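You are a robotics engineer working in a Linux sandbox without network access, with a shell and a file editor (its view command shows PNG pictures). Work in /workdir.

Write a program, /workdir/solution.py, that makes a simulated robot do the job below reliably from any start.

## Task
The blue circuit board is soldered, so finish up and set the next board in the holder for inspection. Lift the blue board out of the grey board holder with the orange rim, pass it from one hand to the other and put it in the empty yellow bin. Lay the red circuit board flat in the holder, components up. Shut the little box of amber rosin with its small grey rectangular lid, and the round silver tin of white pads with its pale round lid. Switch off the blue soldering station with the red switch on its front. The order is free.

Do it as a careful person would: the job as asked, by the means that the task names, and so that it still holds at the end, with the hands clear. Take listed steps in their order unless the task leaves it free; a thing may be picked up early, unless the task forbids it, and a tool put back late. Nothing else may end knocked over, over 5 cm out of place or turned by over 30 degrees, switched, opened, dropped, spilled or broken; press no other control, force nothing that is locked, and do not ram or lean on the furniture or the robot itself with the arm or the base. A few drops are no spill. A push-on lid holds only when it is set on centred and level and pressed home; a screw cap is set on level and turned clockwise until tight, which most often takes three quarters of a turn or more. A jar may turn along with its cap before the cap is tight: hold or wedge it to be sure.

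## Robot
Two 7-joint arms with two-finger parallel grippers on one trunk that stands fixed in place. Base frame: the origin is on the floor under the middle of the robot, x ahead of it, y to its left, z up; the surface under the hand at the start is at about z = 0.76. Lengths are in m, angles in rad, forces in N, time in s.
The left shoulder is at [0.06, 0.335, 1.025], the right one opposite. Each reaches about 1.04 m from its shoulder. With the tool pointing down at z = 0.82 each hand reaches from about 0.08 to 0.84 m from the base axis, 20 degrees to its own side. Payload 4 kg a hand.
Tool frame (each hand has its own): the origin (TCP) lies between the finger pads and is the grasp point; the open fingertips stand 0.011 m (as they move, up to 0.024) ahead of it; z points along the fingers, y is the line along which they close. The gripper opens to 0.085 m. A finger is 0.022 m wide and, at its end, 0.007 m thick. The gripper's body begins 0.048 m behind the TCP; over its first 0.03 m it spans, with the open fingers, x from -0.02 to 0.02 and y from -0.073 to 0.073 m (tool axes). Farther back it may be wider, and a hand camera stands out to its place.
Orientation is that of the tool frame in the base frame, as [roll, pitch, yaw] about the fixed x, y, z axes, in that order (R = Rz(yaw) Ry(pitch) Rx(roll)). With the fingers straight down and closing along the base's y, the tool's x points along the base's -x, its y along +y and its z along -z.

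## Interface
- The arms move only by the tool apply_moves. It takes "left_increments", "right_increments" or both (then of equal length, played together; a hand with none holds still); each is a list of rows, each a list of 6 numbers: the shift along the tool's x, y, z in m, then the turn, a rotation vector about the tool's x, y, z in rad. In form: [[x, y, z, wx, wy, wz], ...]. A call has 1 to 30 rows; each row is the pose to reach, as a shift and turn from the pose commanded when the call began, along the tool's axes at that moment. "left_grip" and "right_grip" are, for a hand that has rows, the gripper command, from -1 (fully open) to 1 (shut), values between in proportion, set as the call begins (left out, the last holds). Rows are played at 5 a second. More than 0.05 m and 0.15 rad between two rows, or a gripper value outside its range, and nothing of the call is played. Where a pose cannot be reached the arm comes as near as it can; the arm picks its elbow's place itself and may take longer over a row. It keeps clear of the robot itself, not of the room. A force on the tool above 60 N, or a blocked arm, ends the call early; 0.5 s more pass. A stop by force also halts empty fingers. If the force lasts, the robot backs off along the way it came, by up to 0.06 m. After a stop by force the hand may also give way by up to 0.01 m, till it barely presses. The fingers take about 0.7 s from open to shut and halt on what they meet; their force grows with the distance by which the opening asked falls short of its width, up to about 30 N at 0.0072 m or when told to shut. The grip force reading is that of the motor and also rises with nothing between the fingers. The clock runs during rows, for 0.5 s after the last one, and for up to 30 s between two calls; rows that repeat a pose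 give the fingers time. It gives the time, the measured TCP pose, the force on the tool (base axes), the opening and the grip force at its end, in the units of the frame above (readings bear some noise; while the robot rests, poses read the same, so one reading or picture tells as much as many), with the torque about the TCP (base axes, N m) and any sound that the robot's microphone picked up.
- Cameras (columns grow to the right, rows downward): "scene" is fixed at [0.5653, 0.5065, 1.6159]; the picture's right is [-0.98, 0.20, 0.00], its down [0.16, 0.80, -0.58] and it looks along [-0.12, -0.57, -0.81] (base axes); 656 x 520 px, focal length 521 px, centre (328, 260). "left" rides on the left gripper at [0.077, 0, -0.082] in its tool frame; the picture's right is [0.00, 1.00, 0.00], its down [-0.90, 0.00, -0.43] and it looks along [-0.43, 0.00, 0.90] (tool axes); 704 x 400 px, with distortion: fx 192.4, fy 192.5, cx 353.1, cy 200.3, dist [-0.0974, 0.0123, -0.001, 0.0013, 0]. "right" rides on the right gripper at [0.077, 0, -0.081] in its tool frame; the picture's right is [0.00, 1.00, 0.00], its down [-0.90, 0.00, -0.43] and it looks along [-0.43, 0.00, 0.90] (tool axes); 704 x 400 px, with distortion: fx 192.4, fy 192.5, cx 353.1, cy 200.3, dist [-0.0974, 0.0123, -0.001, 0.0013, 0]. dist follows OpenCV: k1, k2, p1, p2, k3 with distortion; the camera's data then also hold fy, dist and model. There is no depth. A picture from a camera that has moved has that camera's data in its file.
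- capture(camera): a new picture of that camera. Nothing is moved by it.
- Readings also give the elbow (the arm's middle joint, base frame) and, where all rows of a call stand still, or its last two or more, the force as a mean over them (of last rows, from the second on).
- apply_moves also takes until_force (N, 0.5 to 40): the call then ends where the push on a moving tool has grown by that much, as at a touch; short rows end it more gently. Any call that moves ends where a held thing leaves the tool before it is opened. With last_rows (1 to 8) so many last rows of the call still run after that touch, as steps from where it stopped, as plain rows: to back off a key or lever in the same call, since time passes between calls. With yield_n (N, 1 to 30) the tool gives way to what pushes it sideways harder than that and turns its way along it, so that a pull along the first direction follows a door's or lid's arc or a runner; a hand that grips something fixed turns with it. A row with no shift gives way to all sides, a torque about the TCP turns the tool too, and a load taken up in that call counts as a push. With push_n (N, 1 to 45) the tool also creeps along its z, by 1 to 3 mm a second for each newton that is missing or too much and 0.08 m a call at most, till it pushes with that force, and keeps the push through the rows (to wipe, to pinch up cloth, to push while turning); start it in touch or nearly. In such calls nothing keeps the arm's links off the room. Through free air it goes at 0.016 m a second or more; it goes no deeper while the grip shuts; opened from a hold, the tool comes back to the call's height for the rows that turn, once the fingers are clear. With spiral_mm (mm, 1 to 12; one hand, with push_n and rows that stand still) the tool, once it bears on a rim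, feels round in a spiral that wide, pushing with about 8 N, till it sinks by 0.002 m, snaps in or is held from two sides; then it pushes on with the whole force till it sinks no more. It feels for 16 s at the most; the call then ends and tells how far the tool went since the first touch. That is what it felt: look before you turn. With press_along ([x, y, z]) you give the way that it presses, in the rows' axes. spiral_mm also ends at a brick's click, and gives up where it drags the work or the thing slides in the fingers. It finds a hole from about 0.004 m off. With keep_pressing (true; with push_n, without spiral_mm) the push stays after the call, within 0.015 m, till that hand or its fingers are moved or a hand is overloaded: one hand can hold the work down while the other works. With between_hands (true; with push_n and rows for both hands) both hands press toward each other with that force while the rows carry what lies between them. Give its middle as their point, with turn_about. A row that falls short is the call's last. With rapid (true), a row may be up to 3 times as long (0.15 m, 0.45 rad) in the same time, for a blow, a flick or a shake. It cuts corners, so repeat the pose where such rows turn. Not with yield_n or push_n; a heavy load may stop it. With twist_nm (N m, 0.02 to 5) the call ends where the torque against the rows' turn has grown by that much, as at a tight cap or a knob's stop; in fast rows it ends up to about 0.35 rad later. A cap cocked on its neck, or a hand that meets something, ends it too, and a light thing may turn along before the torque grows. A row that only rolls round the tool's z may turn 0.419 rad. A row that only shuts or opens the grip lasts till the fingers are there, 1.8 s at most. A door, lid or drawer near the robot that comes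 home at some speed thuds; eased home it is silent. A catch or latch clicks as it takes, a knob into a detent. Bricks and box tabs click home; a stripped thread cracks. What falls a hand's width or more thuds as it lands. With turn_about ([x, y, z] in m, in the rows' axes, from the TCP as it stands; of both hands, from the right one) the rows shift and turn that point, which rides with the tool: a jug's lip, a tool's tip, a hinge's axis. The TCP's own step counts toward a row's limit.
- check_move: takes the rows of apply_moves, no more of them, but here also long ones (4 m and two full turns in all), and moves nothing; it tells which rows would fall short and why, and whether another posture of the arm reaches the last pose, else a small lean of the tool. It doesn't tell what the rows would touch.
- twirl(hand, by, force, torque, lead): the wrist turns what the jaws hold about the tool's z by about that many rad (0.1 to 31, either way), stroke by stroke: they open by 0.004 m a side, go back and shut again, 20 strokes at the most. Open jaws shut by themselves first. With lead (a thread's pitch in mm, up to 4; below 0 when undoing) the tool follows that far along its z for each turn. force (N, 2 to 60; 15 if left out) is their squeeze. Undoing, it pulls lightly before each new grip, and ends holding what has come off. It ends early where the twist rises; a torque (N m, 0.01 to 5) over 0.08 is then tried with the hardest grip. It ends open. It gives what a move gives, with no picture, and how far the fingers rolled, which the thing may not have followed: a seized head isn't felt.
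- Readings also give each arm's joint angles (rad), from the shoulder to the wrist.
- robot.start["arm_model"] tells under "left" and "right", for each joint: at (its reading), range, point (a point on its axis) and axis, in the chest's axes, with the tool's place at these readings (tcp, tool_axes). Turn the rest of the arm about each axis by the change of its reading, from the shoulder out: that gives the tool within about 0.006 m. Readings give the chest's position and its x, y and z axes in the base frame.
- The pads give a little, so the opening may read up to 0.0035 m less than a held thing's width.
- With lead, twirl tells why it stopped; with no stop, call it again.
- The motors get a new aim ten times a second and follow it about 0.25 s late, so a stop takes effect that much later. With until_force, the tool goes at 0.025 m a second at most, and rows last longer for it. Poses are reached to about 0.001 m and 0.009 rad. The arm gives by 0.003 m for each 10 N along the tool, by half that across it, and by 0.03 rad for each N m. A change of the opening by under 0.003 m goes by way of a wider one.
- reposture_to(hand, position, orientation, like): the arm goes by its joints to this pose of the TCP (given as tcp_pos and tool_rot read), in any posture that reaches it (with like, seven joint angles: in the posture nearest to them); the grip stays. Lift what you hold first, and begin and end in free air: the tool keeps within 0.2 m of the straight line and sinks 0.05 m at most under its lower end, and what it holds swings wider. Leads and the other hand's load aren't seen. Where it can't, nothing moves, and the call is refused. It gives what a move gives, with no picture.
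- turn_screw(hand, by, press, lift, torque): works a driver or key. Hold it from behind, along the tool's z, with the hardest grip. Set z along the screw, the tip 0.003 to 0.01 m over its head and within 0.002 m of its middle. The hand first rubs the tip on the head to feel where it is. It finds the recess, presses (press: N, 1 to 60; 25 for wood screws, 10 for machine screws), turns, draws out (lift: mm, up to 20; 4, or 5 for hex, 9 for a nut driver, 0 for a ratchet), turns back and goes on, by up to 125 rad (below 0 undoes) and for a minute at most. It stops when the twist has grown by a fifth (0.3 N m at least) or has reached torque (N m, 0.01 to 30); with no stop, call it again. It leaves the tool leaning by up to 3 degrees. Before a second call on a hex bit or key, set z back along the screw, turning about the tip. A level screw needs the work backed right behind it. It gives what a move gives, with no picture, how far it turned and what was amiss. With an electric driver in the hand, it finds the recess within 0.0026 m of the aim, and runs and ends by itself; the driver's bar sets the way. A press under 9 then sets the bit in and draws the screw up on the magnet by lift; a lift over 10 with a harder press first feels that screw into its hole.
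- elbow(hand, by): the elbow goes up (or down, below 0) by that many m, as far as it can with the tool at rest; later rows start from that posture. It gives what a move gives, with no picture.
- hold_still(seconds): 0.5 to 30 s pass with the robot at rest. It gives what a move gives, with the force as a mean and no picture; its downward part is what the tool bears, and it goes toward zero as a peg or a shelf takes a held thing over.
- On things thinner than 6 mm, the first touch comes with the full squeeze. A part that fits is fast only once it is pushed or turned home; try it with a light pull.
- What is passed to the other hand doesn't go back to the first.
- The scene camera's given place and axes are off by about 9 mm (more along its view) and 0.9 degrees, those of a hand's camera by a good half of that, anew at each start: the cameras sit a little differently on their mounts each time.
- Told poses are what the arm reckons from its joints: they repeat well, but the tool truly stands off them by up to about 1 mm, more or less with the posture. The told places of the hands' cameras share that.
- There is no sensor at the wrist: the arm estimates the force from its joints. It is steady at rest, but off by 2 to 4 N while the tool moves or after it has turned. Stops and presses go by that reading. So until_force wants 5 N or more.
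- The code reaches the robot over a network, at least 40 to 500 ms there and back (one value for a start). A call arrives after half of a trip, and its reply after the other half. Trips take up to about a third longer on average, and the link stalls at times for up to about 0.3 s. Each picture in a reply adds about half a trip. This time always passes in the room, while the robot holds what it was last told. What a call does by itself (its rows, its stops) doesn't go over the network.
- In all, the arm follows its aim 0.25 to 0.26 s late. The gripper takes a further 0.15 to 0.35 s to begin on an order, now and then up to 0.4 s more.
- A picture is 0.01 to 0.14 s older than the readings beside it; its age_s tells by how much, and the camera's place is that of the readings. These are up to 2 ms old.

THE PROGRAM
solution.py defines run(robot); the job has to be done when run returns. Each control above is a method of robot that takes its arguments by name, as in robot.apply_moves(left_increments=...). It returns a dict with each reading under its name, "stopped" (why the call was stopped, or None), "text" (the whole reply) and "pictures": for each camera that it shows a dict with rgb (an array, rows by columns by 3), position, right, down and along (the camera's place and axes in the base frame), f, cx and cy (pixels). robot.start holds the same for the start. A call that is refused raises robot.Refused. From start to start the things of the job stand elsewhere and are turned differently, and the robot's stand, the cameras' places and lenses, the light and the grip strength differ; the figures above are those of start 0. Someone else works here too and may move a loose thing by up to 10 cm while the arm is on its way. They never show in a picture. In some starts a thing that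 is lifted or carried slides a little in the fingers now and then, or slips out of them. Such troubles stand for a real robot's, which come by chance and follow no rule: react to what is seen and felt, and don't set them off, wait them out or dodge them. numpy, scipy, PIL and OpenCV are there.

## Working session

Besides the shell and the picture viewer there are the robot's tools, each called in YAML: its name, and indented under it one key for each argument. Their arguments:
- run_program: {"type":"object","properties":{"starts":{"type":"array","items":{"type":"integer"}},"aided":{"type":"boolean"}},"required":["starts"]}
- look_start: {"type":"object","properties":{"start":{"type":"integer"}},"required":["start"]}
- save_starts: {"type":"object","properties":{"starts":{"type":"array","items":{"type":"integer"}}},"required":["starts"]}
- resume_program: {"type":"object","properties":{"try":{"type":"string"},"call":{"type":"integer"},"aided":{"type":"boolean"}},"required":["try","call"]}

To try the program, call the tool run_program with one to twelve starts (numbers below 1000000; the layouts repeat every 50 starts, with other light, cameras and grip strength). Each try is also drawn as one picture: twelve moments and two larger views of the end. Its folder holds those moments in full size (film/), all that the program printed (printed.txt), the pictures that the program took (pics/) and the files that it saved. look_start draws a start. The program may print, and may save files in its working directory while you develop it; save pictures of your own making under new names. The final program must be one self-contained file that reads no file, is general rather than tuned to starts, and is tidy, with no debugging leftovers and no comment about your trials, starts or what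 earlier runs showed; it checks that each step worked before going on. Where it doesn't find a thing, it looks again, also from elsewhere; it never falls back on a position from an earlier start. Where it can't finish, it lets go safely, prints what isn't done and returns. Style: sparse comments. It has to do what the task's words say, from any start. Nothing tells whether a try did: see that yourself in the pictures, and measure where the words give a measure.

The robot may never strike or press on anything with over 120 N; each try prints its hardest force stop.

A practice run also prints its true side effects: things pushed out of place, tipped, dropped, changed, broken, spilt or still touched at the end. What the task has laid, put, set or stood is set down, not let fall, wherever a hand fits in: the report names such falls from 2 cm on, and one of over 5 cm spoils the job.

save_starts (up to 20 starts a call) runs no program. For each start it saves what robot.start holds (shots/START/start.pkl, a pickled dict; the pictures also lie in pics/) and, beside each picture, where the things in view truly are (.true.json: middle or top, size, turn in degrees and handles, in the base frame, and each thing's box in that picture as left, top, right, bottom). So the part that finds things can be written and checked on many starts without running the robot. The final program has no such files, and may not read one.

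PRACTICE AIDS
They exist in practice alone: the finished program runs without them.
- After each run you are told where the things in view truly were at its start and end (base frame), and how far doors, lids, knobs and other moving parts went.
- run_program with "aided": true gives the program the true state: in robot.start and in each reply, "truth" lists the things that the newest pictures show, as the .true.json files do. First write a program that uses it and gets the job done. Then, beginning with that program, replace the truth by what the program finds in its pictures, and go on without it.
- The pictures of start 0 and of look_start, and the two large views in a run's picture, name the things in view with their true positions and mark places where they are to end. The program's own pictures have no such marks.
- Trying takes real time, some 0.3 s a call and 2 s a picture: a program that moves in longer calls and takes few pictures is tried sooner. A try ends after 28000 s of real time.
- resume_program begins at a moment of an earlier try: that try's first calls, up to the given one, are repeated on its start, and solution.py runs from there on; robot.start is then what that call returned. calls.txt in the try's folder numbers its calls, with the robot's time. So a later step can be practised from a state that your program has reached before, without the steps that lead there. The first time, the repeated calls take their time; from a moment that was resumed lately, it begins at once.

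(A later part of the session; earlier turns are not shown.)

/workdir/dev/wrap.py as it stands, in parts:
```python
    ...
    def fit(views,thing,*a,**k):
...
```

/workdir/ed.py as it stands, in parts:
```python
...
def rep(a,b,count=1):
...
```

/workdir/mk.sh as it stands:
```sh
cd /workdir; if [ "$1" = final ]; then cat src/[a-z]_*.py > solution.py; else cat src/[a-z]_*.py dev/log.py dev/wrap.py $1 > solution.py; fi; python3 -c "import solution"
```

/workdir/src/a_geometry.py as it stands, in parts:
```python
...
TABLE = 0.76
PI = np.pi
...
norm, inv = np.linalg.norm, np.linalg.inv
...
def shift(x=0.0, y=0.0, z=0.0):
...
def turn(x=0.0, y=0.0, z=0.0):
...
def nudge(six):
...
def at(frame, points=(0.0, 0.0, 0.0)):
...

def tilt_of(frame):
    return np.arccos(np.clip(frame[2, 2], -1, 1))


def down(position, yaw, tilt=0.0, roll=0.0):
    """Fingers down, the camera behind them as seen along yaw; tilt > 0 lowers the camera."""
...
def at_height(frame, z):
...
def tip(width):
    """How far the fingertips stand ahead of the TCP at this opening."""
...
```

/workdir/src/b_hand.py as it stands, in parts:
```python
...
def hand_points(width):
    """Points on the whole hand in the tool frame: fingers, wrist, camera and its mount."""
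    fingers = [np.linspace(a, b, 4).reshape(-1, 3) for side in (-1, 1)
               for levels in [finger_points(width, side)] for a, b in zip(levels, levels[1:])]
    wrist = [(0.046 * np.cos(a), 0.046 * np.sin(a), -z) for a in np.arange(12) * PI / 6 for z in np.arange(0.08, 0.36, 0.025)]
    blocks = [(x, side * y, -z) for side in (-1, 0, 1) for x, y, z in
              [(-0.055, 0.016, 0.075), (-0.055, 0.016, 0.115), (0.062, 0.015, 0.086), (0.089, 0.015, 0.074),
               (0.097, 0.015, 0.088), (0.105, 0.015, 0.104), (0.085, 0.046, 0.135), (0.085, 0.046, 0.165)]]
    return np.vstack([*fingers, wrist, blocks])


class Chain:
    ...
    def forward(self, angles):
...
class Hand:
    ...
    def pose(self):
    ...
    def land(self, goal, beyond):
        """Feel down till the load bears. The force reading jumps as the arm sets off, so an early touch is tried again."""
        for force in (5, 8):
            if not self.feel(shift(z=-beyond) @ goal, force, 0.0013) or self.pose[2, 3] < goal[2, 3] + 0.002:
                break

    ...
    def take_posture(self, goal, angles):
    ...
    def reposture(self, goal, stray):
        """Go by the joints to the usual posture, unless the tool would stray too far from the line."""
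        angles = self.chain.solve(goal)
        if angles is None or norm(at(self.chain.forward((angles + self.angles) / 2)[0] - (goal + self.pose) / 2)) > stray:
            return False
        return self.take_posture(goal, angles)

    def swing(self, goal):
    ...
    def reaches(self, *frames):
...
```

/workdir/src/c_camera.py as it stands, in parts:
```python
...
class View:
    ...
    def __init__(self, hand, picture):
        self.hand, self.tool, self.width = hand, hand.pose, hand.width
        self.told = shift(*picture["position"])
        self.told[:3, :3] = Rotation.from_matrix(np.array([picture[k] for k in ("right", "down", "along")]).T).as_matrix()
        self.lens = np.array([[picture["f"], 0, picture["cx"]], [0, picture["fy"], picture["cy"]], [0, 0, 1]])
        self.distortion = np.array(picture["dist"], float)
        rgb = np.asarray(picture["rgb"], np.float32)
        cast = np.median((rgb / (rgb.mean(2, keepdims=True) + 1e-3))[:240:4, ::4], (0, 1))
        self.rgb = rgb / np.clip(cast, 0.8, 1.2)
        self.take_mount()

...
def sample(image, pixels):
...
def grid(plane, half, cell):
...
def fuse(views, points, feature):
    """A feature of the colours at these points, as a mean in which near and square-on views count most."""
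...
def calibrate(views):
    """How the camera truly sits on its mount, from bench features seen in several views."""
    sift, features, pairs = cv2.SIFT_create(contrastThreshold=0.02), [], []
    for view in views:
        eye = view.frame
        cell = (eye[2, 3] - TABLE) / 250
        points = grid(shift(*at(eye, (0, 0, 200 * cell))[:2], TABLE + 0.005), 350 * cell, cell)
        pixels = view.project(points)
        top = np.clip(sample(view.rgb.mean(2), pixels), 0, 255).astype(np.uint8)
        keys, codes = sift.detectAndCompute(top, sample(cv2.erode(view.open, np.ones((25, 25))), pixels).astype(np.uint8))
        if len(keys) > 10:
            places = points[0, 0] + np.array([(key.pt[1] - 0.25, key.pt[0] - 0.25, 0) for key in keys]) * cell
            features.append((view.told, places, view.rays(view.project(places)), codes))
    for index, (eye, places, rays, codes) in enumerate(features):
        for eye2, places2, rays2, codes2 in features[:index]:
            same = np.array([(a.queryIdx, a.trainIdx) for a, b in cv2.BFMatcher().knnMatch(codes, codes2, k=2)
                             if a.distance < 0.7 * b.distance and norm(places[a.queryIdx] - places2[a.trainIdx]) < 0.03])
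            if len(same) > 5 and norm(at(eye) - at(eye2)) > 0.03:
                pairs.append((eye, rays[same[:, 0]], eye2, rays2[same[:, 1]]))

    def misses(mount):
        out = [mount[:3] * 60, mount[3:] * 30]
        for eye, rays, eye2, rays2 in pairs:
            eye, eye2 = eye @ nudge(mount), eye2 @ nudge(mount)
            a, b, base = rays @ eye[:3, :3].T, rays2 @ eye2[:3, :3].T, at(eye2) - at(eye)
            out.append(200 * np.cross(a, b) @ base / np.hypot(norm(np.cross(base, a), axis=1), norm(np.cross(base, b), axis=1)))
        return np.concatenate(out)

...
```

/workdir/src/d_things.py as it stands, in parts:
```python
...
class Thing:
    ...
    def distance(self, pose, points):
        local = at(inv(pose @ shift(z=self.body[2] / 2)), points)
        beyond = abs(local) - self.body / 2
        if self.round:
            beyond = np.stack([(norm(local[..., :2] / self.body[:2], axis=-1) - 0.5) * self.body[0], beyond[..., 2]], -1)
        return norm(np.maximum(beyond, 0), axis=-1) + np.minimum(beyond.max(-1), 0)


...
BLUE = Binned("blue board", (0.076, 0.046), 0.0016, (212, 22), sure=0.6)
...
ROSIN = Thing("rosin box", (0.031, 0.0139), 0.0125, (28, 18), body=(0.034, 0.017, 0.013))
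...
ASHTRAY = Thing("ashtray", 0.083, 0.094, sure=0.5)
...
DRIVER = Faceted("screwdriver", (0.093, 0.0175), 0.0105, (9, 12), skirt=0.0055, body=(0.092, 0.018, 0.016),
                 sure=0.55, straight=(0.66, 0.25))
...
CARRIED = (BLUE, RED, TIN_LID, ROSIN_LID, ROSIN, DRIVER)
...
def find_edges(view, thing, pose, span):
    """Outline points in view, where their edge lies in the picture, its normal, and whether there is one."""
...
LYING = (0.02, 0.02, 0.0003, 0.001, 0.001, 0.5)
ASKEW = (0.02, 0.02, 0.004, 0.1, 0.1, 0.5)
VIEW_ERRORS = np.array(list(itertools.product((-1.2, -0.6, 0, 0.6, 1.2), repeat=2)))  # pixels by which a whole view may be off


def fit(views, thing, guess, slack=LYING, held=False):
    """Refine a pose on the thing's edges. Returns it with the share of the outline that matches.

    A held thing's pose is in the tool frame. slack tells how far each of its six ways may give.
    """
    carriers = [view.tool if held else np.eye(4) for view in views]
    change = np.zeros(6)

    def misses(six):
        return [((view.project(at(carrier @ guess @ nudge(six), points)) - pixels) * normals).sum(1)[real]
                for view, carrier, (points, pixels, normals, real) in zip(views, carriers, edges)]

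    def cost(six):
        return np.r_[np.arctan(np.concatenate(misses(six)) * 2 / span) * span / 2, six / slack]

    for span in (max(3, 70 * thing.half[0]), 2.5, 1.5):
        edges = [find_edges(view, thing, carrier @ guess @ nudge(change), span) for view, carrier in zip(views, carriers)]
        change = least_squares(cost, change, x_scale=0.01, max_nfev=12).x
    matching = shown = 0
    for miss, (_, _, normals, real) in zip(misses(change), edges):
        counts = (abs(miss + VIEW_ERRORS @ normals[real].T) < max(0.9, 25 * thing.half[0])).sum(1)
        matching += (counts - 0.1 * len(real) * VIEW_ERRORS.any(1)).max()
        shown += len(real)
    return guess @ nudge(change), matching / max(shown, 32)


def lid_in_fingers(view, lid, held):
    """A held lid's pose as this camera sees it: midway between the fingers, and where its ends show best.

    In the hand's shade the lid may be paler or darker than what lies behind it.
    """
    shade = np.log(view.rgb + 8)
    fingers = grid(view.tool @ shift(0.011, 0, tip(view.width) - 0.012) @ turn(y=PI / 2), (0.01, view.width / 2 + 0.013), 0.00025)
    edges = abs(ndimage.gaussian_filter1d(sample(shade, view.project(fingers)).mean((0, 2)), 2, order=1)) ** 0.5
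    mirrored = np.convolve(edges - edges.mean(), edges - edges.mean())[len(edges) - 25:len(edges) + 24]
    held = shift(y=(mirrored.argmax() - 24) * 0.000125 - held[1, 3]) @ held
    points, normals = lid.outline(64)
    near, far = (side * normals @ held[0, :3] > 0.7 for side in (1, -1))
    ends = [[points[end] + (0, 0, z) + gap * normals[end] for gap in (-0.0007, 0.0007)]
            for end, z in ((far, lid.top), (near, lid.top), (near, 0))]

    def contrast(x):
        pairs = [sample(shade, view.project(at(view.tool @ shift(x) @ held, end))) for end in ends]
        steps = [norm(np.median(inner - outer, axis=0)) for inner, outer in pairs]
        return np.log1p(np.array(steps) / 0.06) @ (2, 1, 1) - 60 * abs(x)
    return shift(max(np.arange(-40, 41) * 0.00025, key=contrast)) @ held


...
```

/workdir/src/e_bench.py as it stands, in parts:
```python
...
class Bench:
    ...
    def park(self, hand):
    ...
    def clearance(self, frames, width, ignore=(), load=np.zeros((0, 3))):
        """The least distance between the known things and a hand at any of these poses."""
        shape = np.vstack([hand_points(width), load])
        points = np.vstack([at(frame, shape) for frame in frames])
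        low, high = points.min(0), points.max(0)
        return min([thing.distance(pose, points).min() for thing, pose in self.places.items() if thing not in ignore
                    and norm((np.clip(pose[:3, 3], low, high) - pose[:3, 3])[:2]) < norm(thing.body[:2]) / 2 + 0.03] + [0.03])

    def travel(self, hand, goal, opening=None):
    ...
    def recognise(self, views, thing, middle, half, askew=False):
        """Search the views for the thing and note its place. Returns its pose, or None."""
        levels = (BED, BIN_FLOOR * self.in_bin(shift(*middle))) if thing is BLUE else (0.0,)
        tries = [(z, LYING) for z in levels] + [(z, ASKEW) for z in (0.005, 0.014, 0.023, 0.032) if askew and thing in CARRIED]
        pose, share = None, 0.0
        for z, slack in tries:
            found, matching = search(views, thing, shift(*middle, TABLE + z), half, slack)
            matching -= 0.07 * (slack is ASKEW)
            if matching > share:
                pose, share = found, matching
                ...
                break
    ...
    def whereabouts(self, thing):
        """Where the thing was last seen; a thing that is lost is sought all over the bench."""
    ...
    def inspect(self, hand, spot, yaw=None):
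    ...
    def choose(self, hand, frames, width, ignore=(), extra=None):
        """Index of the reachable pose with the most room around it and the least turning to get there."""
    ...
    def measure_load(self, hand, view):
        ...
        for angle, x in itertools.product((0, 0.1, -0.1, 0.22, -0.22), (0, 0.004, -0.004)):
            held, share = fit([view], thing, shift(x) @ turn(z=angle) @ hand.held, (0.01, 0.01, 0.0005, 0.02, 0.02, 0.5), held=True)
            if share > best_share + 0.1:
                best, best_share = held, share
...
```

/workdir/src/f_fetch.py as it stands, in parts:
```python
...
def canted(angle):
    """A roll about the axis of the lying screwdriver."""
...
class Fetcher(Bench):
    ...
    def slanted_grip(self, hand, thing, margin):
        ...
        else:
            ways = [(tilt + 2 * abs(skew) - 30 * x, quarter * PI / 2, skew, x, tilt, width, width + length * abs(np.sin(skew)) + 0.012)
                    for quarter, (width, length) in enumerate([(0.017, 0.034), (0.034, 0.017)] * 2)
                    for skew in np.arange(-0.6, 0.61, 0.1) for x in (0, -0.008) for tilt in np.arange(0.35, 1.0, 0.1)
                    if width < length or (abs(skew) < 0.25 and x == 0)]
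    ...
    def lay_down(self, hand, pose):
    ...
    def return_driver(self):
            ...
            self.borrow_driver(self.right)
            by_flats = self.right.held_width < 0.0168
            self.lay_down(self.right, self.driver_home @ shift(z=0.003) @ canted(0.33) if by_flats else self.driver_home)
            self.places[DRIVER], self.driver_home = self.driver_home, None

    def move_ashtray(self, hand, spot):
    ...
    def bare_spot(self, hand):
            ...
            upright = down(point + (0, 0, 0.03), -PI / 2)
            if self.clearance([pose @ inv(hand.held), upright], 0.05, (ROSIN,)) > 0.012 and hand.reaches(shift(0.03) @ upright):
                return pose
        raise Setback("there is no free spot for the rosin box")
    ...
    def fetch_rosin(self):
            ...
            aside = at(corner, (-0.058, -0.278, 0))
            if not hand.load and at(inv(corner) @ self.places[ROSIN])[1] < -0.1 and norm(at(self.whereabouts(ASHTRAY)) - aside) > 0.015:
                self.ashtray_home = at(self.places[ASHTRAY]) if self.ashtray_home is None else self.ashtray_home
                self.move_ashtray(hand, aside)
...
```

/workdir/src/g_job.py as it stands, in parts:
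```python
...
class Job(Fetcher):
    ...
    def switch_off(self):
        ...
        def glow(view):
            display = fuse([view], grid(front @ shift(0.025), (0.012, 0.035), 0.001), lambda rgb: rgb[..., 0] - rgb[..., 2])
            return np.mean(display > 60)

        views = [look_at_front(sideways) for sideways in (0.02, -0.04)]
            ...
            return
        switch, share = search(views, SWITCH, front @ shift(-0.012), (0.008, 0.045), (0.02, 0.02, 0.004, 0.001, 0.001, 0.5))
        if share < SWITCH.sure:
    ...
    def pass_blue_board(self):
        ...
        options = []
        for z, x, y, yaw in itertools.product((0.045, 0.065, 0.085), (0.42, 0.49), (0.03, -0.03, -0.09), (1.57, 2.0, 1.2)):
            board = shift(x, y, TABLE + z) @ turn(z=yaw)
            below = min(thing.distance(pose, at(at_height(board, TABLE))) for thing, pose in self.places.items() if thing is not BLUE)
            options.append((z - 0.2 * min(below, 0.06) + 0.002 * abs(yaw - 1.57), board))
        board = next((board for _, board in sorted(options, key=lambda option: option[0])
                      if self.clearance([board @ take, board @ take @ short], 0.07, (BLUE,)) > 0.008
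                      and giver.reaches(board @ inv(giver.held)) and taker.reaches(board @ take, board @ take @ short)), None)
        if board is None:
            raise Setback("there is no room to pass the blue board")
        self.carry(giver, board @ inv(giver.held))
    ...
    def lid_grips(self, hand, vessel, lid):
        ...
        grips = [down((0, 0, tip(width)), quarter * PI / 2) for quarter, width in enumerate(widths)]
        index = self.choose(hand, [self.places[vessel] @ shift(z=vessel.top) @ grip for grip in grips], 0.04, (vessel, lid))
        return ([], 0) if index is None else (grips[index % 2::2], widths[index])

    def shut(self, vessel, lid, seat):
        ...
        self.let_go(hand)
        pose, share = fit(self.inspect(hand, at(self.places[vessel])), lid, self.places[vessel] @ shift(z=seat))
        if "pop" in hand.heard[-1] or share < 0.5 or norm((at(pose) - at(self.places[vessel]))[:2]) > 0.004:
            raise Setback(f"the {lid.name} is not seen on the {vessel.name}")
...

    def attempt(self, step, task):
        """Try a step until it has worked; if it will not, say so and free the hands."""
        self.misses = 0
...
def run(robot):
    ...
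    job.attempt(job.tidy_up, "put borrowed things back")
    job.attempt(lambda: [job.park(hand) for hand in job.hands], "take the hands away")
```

```bash
cd /workdir && grep -n "tilt_of" -r dev/*.py res.py | head -5; cat > /tmp/e2.py <<'EOF'
exec(open('/workdir/ed.py').read())
rep('''def tilt_of(frame):
    return np.arccos(np.clip(frame[2, 2], -1, 1))


''','')
rep("""    wrist = [(0.046 * np.cos(a), 0.046 * np.sin(a), -z) for a in np.arange(12) * PI / 6 for z in np.arange(0.08, 0.36, 0.025)]
""","""    wrist = [(0.046 * np.cos(a), 0.046 * np.sin(a), -z)
             for a in np.arange(12) * PI / 6 for z in np.arange(0.08, 0.36, 0.025)]
""")
rep('''"""Feel down till the load bears. The force reading jumps as the arm sets off, so an early touch is tried again."""''',
    '''"""Feel down till the load bears. The force jumps as the arm sets off, so an early touch is tried again."""''')
rep("""        if angles is None or norm(at(self.chain.forward((angles + self.angles) / 2)[0] - (goal + self.pose) / 2)) > stray:
            return False
        return self.take_posture(goal, angles)
""","""        if angles is None:
            return False
        halfway = self.chain.forward((angles + self.angles) / 2)[0]
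        return norm(at(halfway - (goal + self.pose) / 2)) <= stray and self.take_posture(goal, angles)
""")
rep("""        self.told = shift(*picture["position"])
        self.told[:3, :3] = Rotation.from_matrix(np.array([picture[k] for k in ("right", "down", "along")]).T).as_matrix()
""","""        axes = np.array([picture[name] for name in ("right", "down", "along")]).T
        self.told = shift(*picture["position"])
        self.told[:3, :3] = Rotation.from_matrix(axes).as_matrix()
""")
rep("""        keys, codes = sift.detectAndCompute(top, sample(cv2.erode(view.open, np.ones((25, 25))), pixels).astype(np.uint8))
""","""        mask = sample(cv2.erode(view.open, np.ones((25, 25))), pixels).astype(np.uint8)
        keys, codes = sift.detectAndCompute(top, mask)
""")
rep("""                             if a.distance < 0.7 * b.distance and norm(places[a.queryIdx] - places2[a.trainIdx]) < 0.03])
""","""                             if a.distance < 0.7 * b.distance
                             and norm(places[a.queryIdx] - places2[a.trainIdx]) < 0.03])
""")
rep("""            out.append(200 * np.cross(a, b) @ base / np.hypot(norm(np.cross(base, a), axis=1), norm(np.cross(base, b), axis=1)))
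""","""            spread = np.hypot(norm(np.cross(base, a), axis=1), norm(np.cross(base, b), axis=1))
            out.append(200 * np.cross(a, b) @ base / spread)
""")
rep("""            beyond = np.stack([(norm(local[..., :2] / self.body[:2], axis=-1) - 0.5) * self.body[0], beyond[..., 2]], -1)
""","""            radial = (norm(local[..., :2] / self.body[:2], axis=-1) - 0.5) * self.body[0]
            beyond = np.stack([radial, beyond[..., 2]], -1)
""")
rep("""VIEW_ERRORS = np.array(list(itertools.product((-1.2, -0.6, 0, 0.6, 1.2), repeat=2)))  # pixels by which a whole view may be off
""","""# pixels by which a whole view may be off
VIEW_ERRORS = np.array(list(itertools.product((-1.2, -0.6, 0, 0.6, 1.2), repeat=2)))
""")
rep("""        edges = [find_edges(view, thing, carrier @ guess @ nudge(change), span) for view, carrier in zip(views, carriers)]
""","""        edges = [find_edges(view, thing, carrier @ guess @ nudge(change), span)
                 for view, carrier in zip(views, carriers)]
""")
rep("""    fingers = grid(view.tool @ shift(0.011, 0, tip(view.width) - 0.012) @ turn(y=PI / 2), (0.01, view.width / 2 + 0.013), 0.00025)
""","""    flank = view.tool @ shift(0.011, 0, tip(view.width) - 0.012) @ turn(y=PI / 2)
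    fingers = grid(flank, (0.01, view.width / 2 + 0.013), 0.00025)
""")
rep("""        return min([thing.distance(pose, points).min() for thing, pose in self.places.items() if thing not in ignore
                    and norm((np.clip(pose[:3, 3], low, high) - pose[:3, 3])[:2]) < norm(thing.body[:2]) / 2 + 0.03] + [0.03])
""","""        near = [(thing, pose) for thing, pose in self.places.items() if thing not in ignore
                and norm((np.clip(pose[:3, 3], low, high) - pose[:3, 3])[:2]) < norm(thing.body[:2]) / 2 + 0.03]
        return min([thing.distance(pose, points).min() for thing, pose in near] + [0.03])
""")
rep("""        tries = [(z, LYING) for z in levels] + [(z, ASKEW) for z in (0.005, 0.014, 0.023, 0.032) if askew and thing in CARRIED]
""","""        tries = [(z, LYING) for z in levels]
        if askew and thing in CARRIED:
            tries += [(z, ASKEW) for z in (0.005, 0.014, 0.023, 0.032)]
""")
rep("""            held, share = fit([view], thing, shift(x) @ turn(z=angle) @ hand.held, (0.01, 0.01, 0.0005, 0.02, 0.02, 0.5), held=True)
""","""            held, share = fit([view], thing, shift(x) @ turn(z=angle) @ hand.held, GRIPPED, held=True)
""")
rep("""ASKEW = (0.02, 0.02, 0.004, 0.1, 0.1, 0.5)
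""","""MOUNTED = (0.02, 0.02, 0.004, 0.001, 0.001, 0.5)
ASKEW = (0.02, 0.02, 0.004, 0.1, 0.1, 0.5)
GRIPPED = (0.01, 0.01, 0.0005, 0.02, 0.02, 0.5)
""")
rep("(0.008, 0.045), (0.02, 0.02, 0.004, 0.001, 0.001, 0.5))","(0.008, 0.045), MOUNTED)")
rep("""            ways = [(tilt + 2 * abs(skew) - 30 * x, quarter * PI / 2, skew, x, tilt, width, width + length * abs(np.sin(skew)) + 0.012)
""","""            ways = [(tilt + 2 * abs(skew) - 30 * x, quarter * PI / 2, skew, x, tilt,
                     width, width + length * abs(np.sin(skew)) + 0.012)
""")
rep("""            by_flats = self.right.held_width < 0.0168
            self.lay_down(self.right, self.driver_home @ shift(z=0.003) @ canted(0.33) if by_flats else self.driver_home)
            self.places[DRIVER], self.driver_home = self.driver_home, None
""","""            home, by_flats = self.driver_home, self.right.held_width < 0.0168
            self.lay_down(self.right, home @ shift(z=0.003) @ canted(0.33) if by_flats else home)
            self.places[DRIVER], self.driver_home = home, None
""")
rep("""            if self.clearance([pose @ inv(hand.held), upright], 0.05, (ROSIN,)) > 0.012 and hand.reaches(shift(0.03) @ upright):
""","""            room = self.clearance([pose @ inv(hand.held), upright], 0.05, (ROSIN,))
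            if room > 0.012 and hand.reaches(shift(0.03) @ upright):
""")
rep("""            if not hand.load and at(inv(corner) @ self.places[ROSIN])[1] < -0.1 and norm(at(self.whereabouts(ASHTRAY)) - aside) > 0.015:
""","""            behind_ashtray = at(inv(corner) @ self.places[ROSIN])[1] < -0.1
            if not hand.load and behind_ashtray and norm(at(self.whereabouts(ASHTRAY)) - aside) > 0.015:
""")
rep("""            display = fuse([view], grid(front @ shift(0.025), (0.012, 0.035), 0.001), lambda rgb: rgb[..., 0] - rgb[..., 2])
            return np.mean(display > 60)
""","""            display = grid(front @ shift(0.025), (0.012, 0.035), 0.001)
            return np.mean(fuse([view], display, lambda rgb: rgb[..., 0] - rgb[..., 2]) > 60)
""")
rep("""        for z, x, y, yaw in itertools.product((0.045, 0.065, 0.085), (0.42, 0.49), (0.03, -0.03, -0.09), (1.57, 2.0, 1.2)):
            board = shift(x, y, TABLE + z) @ turn(z=yaw)
            below = min(thing.distance(pose, at(at_height(board, TABLE))) for thing, pose in self.places.items() if thing is not BLUE)
""","""        for z, x, y, yaw in itertools.product((0.045, 0.065, 0.085), (0.42, 0.49), (0.03, -0.03, -0.09),
                                              (1.57, 2.0, 1.2)):
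            board = shift(x, y, TABLE + z) @ turn(z=yaw)
            below = min(thing.distance(pose, (x, y, TABLE)) for thing, pose in self.places.items() if thing is not BLUE)
""")
rep("""        pose, share = fit(self.inspect(hand, at(self.places[vessel])), lid, self.places[vessel] @ shift(z=seat))
""","""        pose, share = fit(self.inspect(hand, at(self.places[vessel])), lid, self.places[vessel] @ shift(z=seat))
""")
rep("""        index = self.choose(hand, [self.places[vessel] @ shift(z=vessel.top) @ grip for grip in grips], 0.04, (vessel, lid))
""","""        rim = self.places[vessel] @ shift(z=vessel.top)
        index = self.choose(hand, [rim @ grip for grip in grips], 0.04, (vessel, lid))
""")
EOF
python3 /tmp/e2.py; grep -q "def tilt_of" dev/log.py || sed -i '1a def tilt_of(frame):\n    return np.arccos(np.clip(frame[2, 2], -1, 1))' dev/log.py; sh mk.sh; awk 'length>120 {print FILENAME": "FNR": "length}' src/*.py; cat dev/wrap.py; head -20 dev/off.py; cat res.py
```

```text
dev/t10.py:8:        r='pitch %.2f yaw %.0f along %s q %s'%(tilt_of(B),np.degrees(yaw_of(B)),(at(B)*1000).round(),h.chain.solve(f).round(1))
dev/t11.py:10:        f=J.pose_in_bin(h); B=inv(b)@f@h.held; P.append(round(tilt_of(B),2))
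dev/t14.py:9:    f=w[0]; print(m,'head %.0f tilt %.2f open %.0f w %.0f'%(np.degrees(bearing(w[0][:,2])),tilt_of(w[0]@FLIP),w[2]*1000,w[3]*1000))
dev/t25.py:6:    box=J.places[ROSIN]; outline, from_tip = at(box, ROSIN.hull), inv(h.held @ shift(*DRIVER_TIP)); side=1; print(s,'tilt',tilt_of(d[0]@FLIP))
dev/t9.py:20:    def desc(w): return w and 'head %.0f tilt %.2f open %.0f w %.0f'%(np.degrees(bearing(w[0][:,2])),tilt_of(w[0]@FLIP),w[2]*1000,w[3]*1000)
src/g_job.py: 76: 126

_run=run
_NAMES={'blue board':'blue power board','red board':'salvaged circuit board','board holder':'board holder','yellow bin':'yellow parts bin','tin':'alcohol pad tin','tin lid':'alcohol tin lid','rosin box':'rosin box','rosin lid':'rosin box lid','red switch':'soldering station switch','screwdriver':'cross screwdriver'}
def run(robot):
    global print, fit
    L=Log(robot); _p=print; last={}
    def print(*a):
        if str(a[0]).strip(): L.say('!!',*a)
        _p(*a)
    def cmp(tag,thing,pose):
        n=_NAMES.get(thing.name); x=''
        if pose is None: return L.say('  ##',tag,thing.name,'NONE',last.pop(thing,None))
        if n in L.T:
            t=L.T[n]; h=(t.get('size') or [0,0,0])[2]
            x='ERR %.1f %.1f %.1f yaw %.1f truetilt %s'%(*(at(pose,(0,0,h/2))-t['centre'])*1000,0 if thing.round else np.degrees(wrap(4*(yaw_of(pose)-np.radians(t.get('yaw') or 0)))/4),t.get('tilt'))
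        L.say('  ##',tag,thing.name,'%.1f %.1f %.1f yaw %.1f tilt %.1f'%(*at(pose)*1000,np.degrees(yaw_of(pose)),np.degrees(tilt_of(pose))),x,'shares',last.pop(thing,[])[:8])
    _f=fit
    def fit(views,thing,*a,**k):
        o=_f(views,thing,*a,**k); last.setdefault(thing,[]).append(round(float(o[1]),2))
        who=_tb.extract_stack()[-2].name
        if who not in('search','<listcomp>','measure_load'): cmp('fit:'+who,thing,o[0])
        return o
    _r=Bench.recognise
    def rec(s,views,thing,*a,**k):
        o=_r(s,views,thing,*a,**k); cmp('rec',thing,o); return o
    Bench.recognise=rec
    _m=Bench.measure_load
    def ml(s,hand,*a,**k):
        h0=hand.held; o=_m(s,hand,*a,**k); L.say('  ## slid',(six_of(hand.held@inv(h0))[3:]*57.3).round(1),((at(hand.held)-at(h0))*1000).round(1)); cmp('held',hand.load,hand.pose@hand.held); return o
    Bench.measure_load=ml
    try: _run(L)
    except Exception: L.say(_tb.format_exc())
    finally:
        for n in _NAMES.values():
            if n in L.T: L.true(n)
        L.close()
import pickle,glob,os,sys,time
for f in sorted(glob.glob('/workdir/src/[a-z]_*.py')): exec(compile(open(f).read(),f,'exec'),globals())
def load(run,cal=True):
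    S=pickle.load(open(run+'/shots.pkl','rb')); H={}
    mf=run+'/mount.pkl'; M=pickle.load(open(mf,'rb')) if os.path.exists(mf) else {}
    for c in('left','right'):
        h=Hand.__new__(Hand); h.side=c; h.mount=M.get(c,np.zeros(6)); H[c]=h
    def mk():
        V=[]
        for s in S:
            if s['cam']=='scene': continue
            h=H[s['cam']]; h.readings=s['state']; v=View(h,{**s,'rgb':cv2.imdecode(s['rgb'],1)}); v.s=s; v.cam=s['cam']; v.who=s['who']; v.n=s['n']; V.append(v)
        return V
    V=mk()
    if not M and cal:
        for c in H: H[c].mount=M[c]=calibrate([v for v in V if v.cam==c and 'survey' in v.who][:8])
        pickle.dump(M,open(mf,'wb')); V=mk()
    return V
def tframe(t): return shift(t['centre'][0],t['centre'][1],t['foot_top_z'][0])@turn(z=np.radians(t.get('yaw') or 0))
def show(ims,cols,name='a',sc=1):
import sys,glob,re,ast,numpy as np
for n in sys.argv[1:]:
  for d in sorted(glob.glob(f'runs/{int(n):03d}_*')):
    try: L=open(d+'/log.txt').read().split('\n')
    except OSError: print(d,open(d+'/printed.txt').read().strip()); continue
    T={}; last=''
    out=[]
    for l in L:
        m=re.match(r'   TRUE (.*?) (\[\[.*)',l)
        if m: T[m[1]]=ast.literal_eval(m[2])
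        if re.match(r'\d+ \d+s',l): last=' '.join(l.split()[:2])
        if l.startswith('!!'): out.append(f'    [{last}] '+l[3:150])
        if 'Error' in l: out.append('    '+l)
    c=lambda k:np.array(T[k][0]) if k in T else np.full(3,np.nan)
    r=lambda v:' '.join('%.0f'%(x*1000) for x in v)
    print(d[5:],last,'| blue',r(c('blue power board')-c('yellow parts bin')),'| red',r(c('salvaged circuit board')-c('board holder')),T['salvaged circuit board'][2],'| tin',r(c('alcohol tin lid')-c('alcohol pad tin')),'| rosin',r(c('rosin box lid')-c('rosin box')),'| sw',T['soldering station switch'][4])
    if out: print('\n'.join(out))
```

```bash
cd /workdir && cat > /tmp/e3.py <<'EOF'
exec(open('/workdir/ed.py').read())
rep("""                      and giver.reaches(board @ inv(giver.held)) and taker.reaches(board @ take, board @ take @ short)), None)
""","""                      and giver.reaches(board @ inv(giver.held))
                      and taker.reaches(board @ take, board @ take @ short)), None)
""")
rep("""    job.attempt(lambda: [job.park(hand) for hand in job.hands], "take the hands away")
""","""    job.attempt(job.stand_back, "take the hands away")
""")
rep("""    def attempt(self, step, task):
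""","""    def stand_back(self):
        for hand in self.hands:
            self.park(hand)

    def attempt(self, step, task):
""")
EOF
python3 /tmp/e3.py; sed -i '2a def tilt_of(frame): return np.arccos(np.clip(frame[2, 2], -1, 1))' dev/off.py; sh mk.sh; awk 'length>120 {print FILENAME": "FNR": "length}' src/*.py
```

```text
(no output)
```

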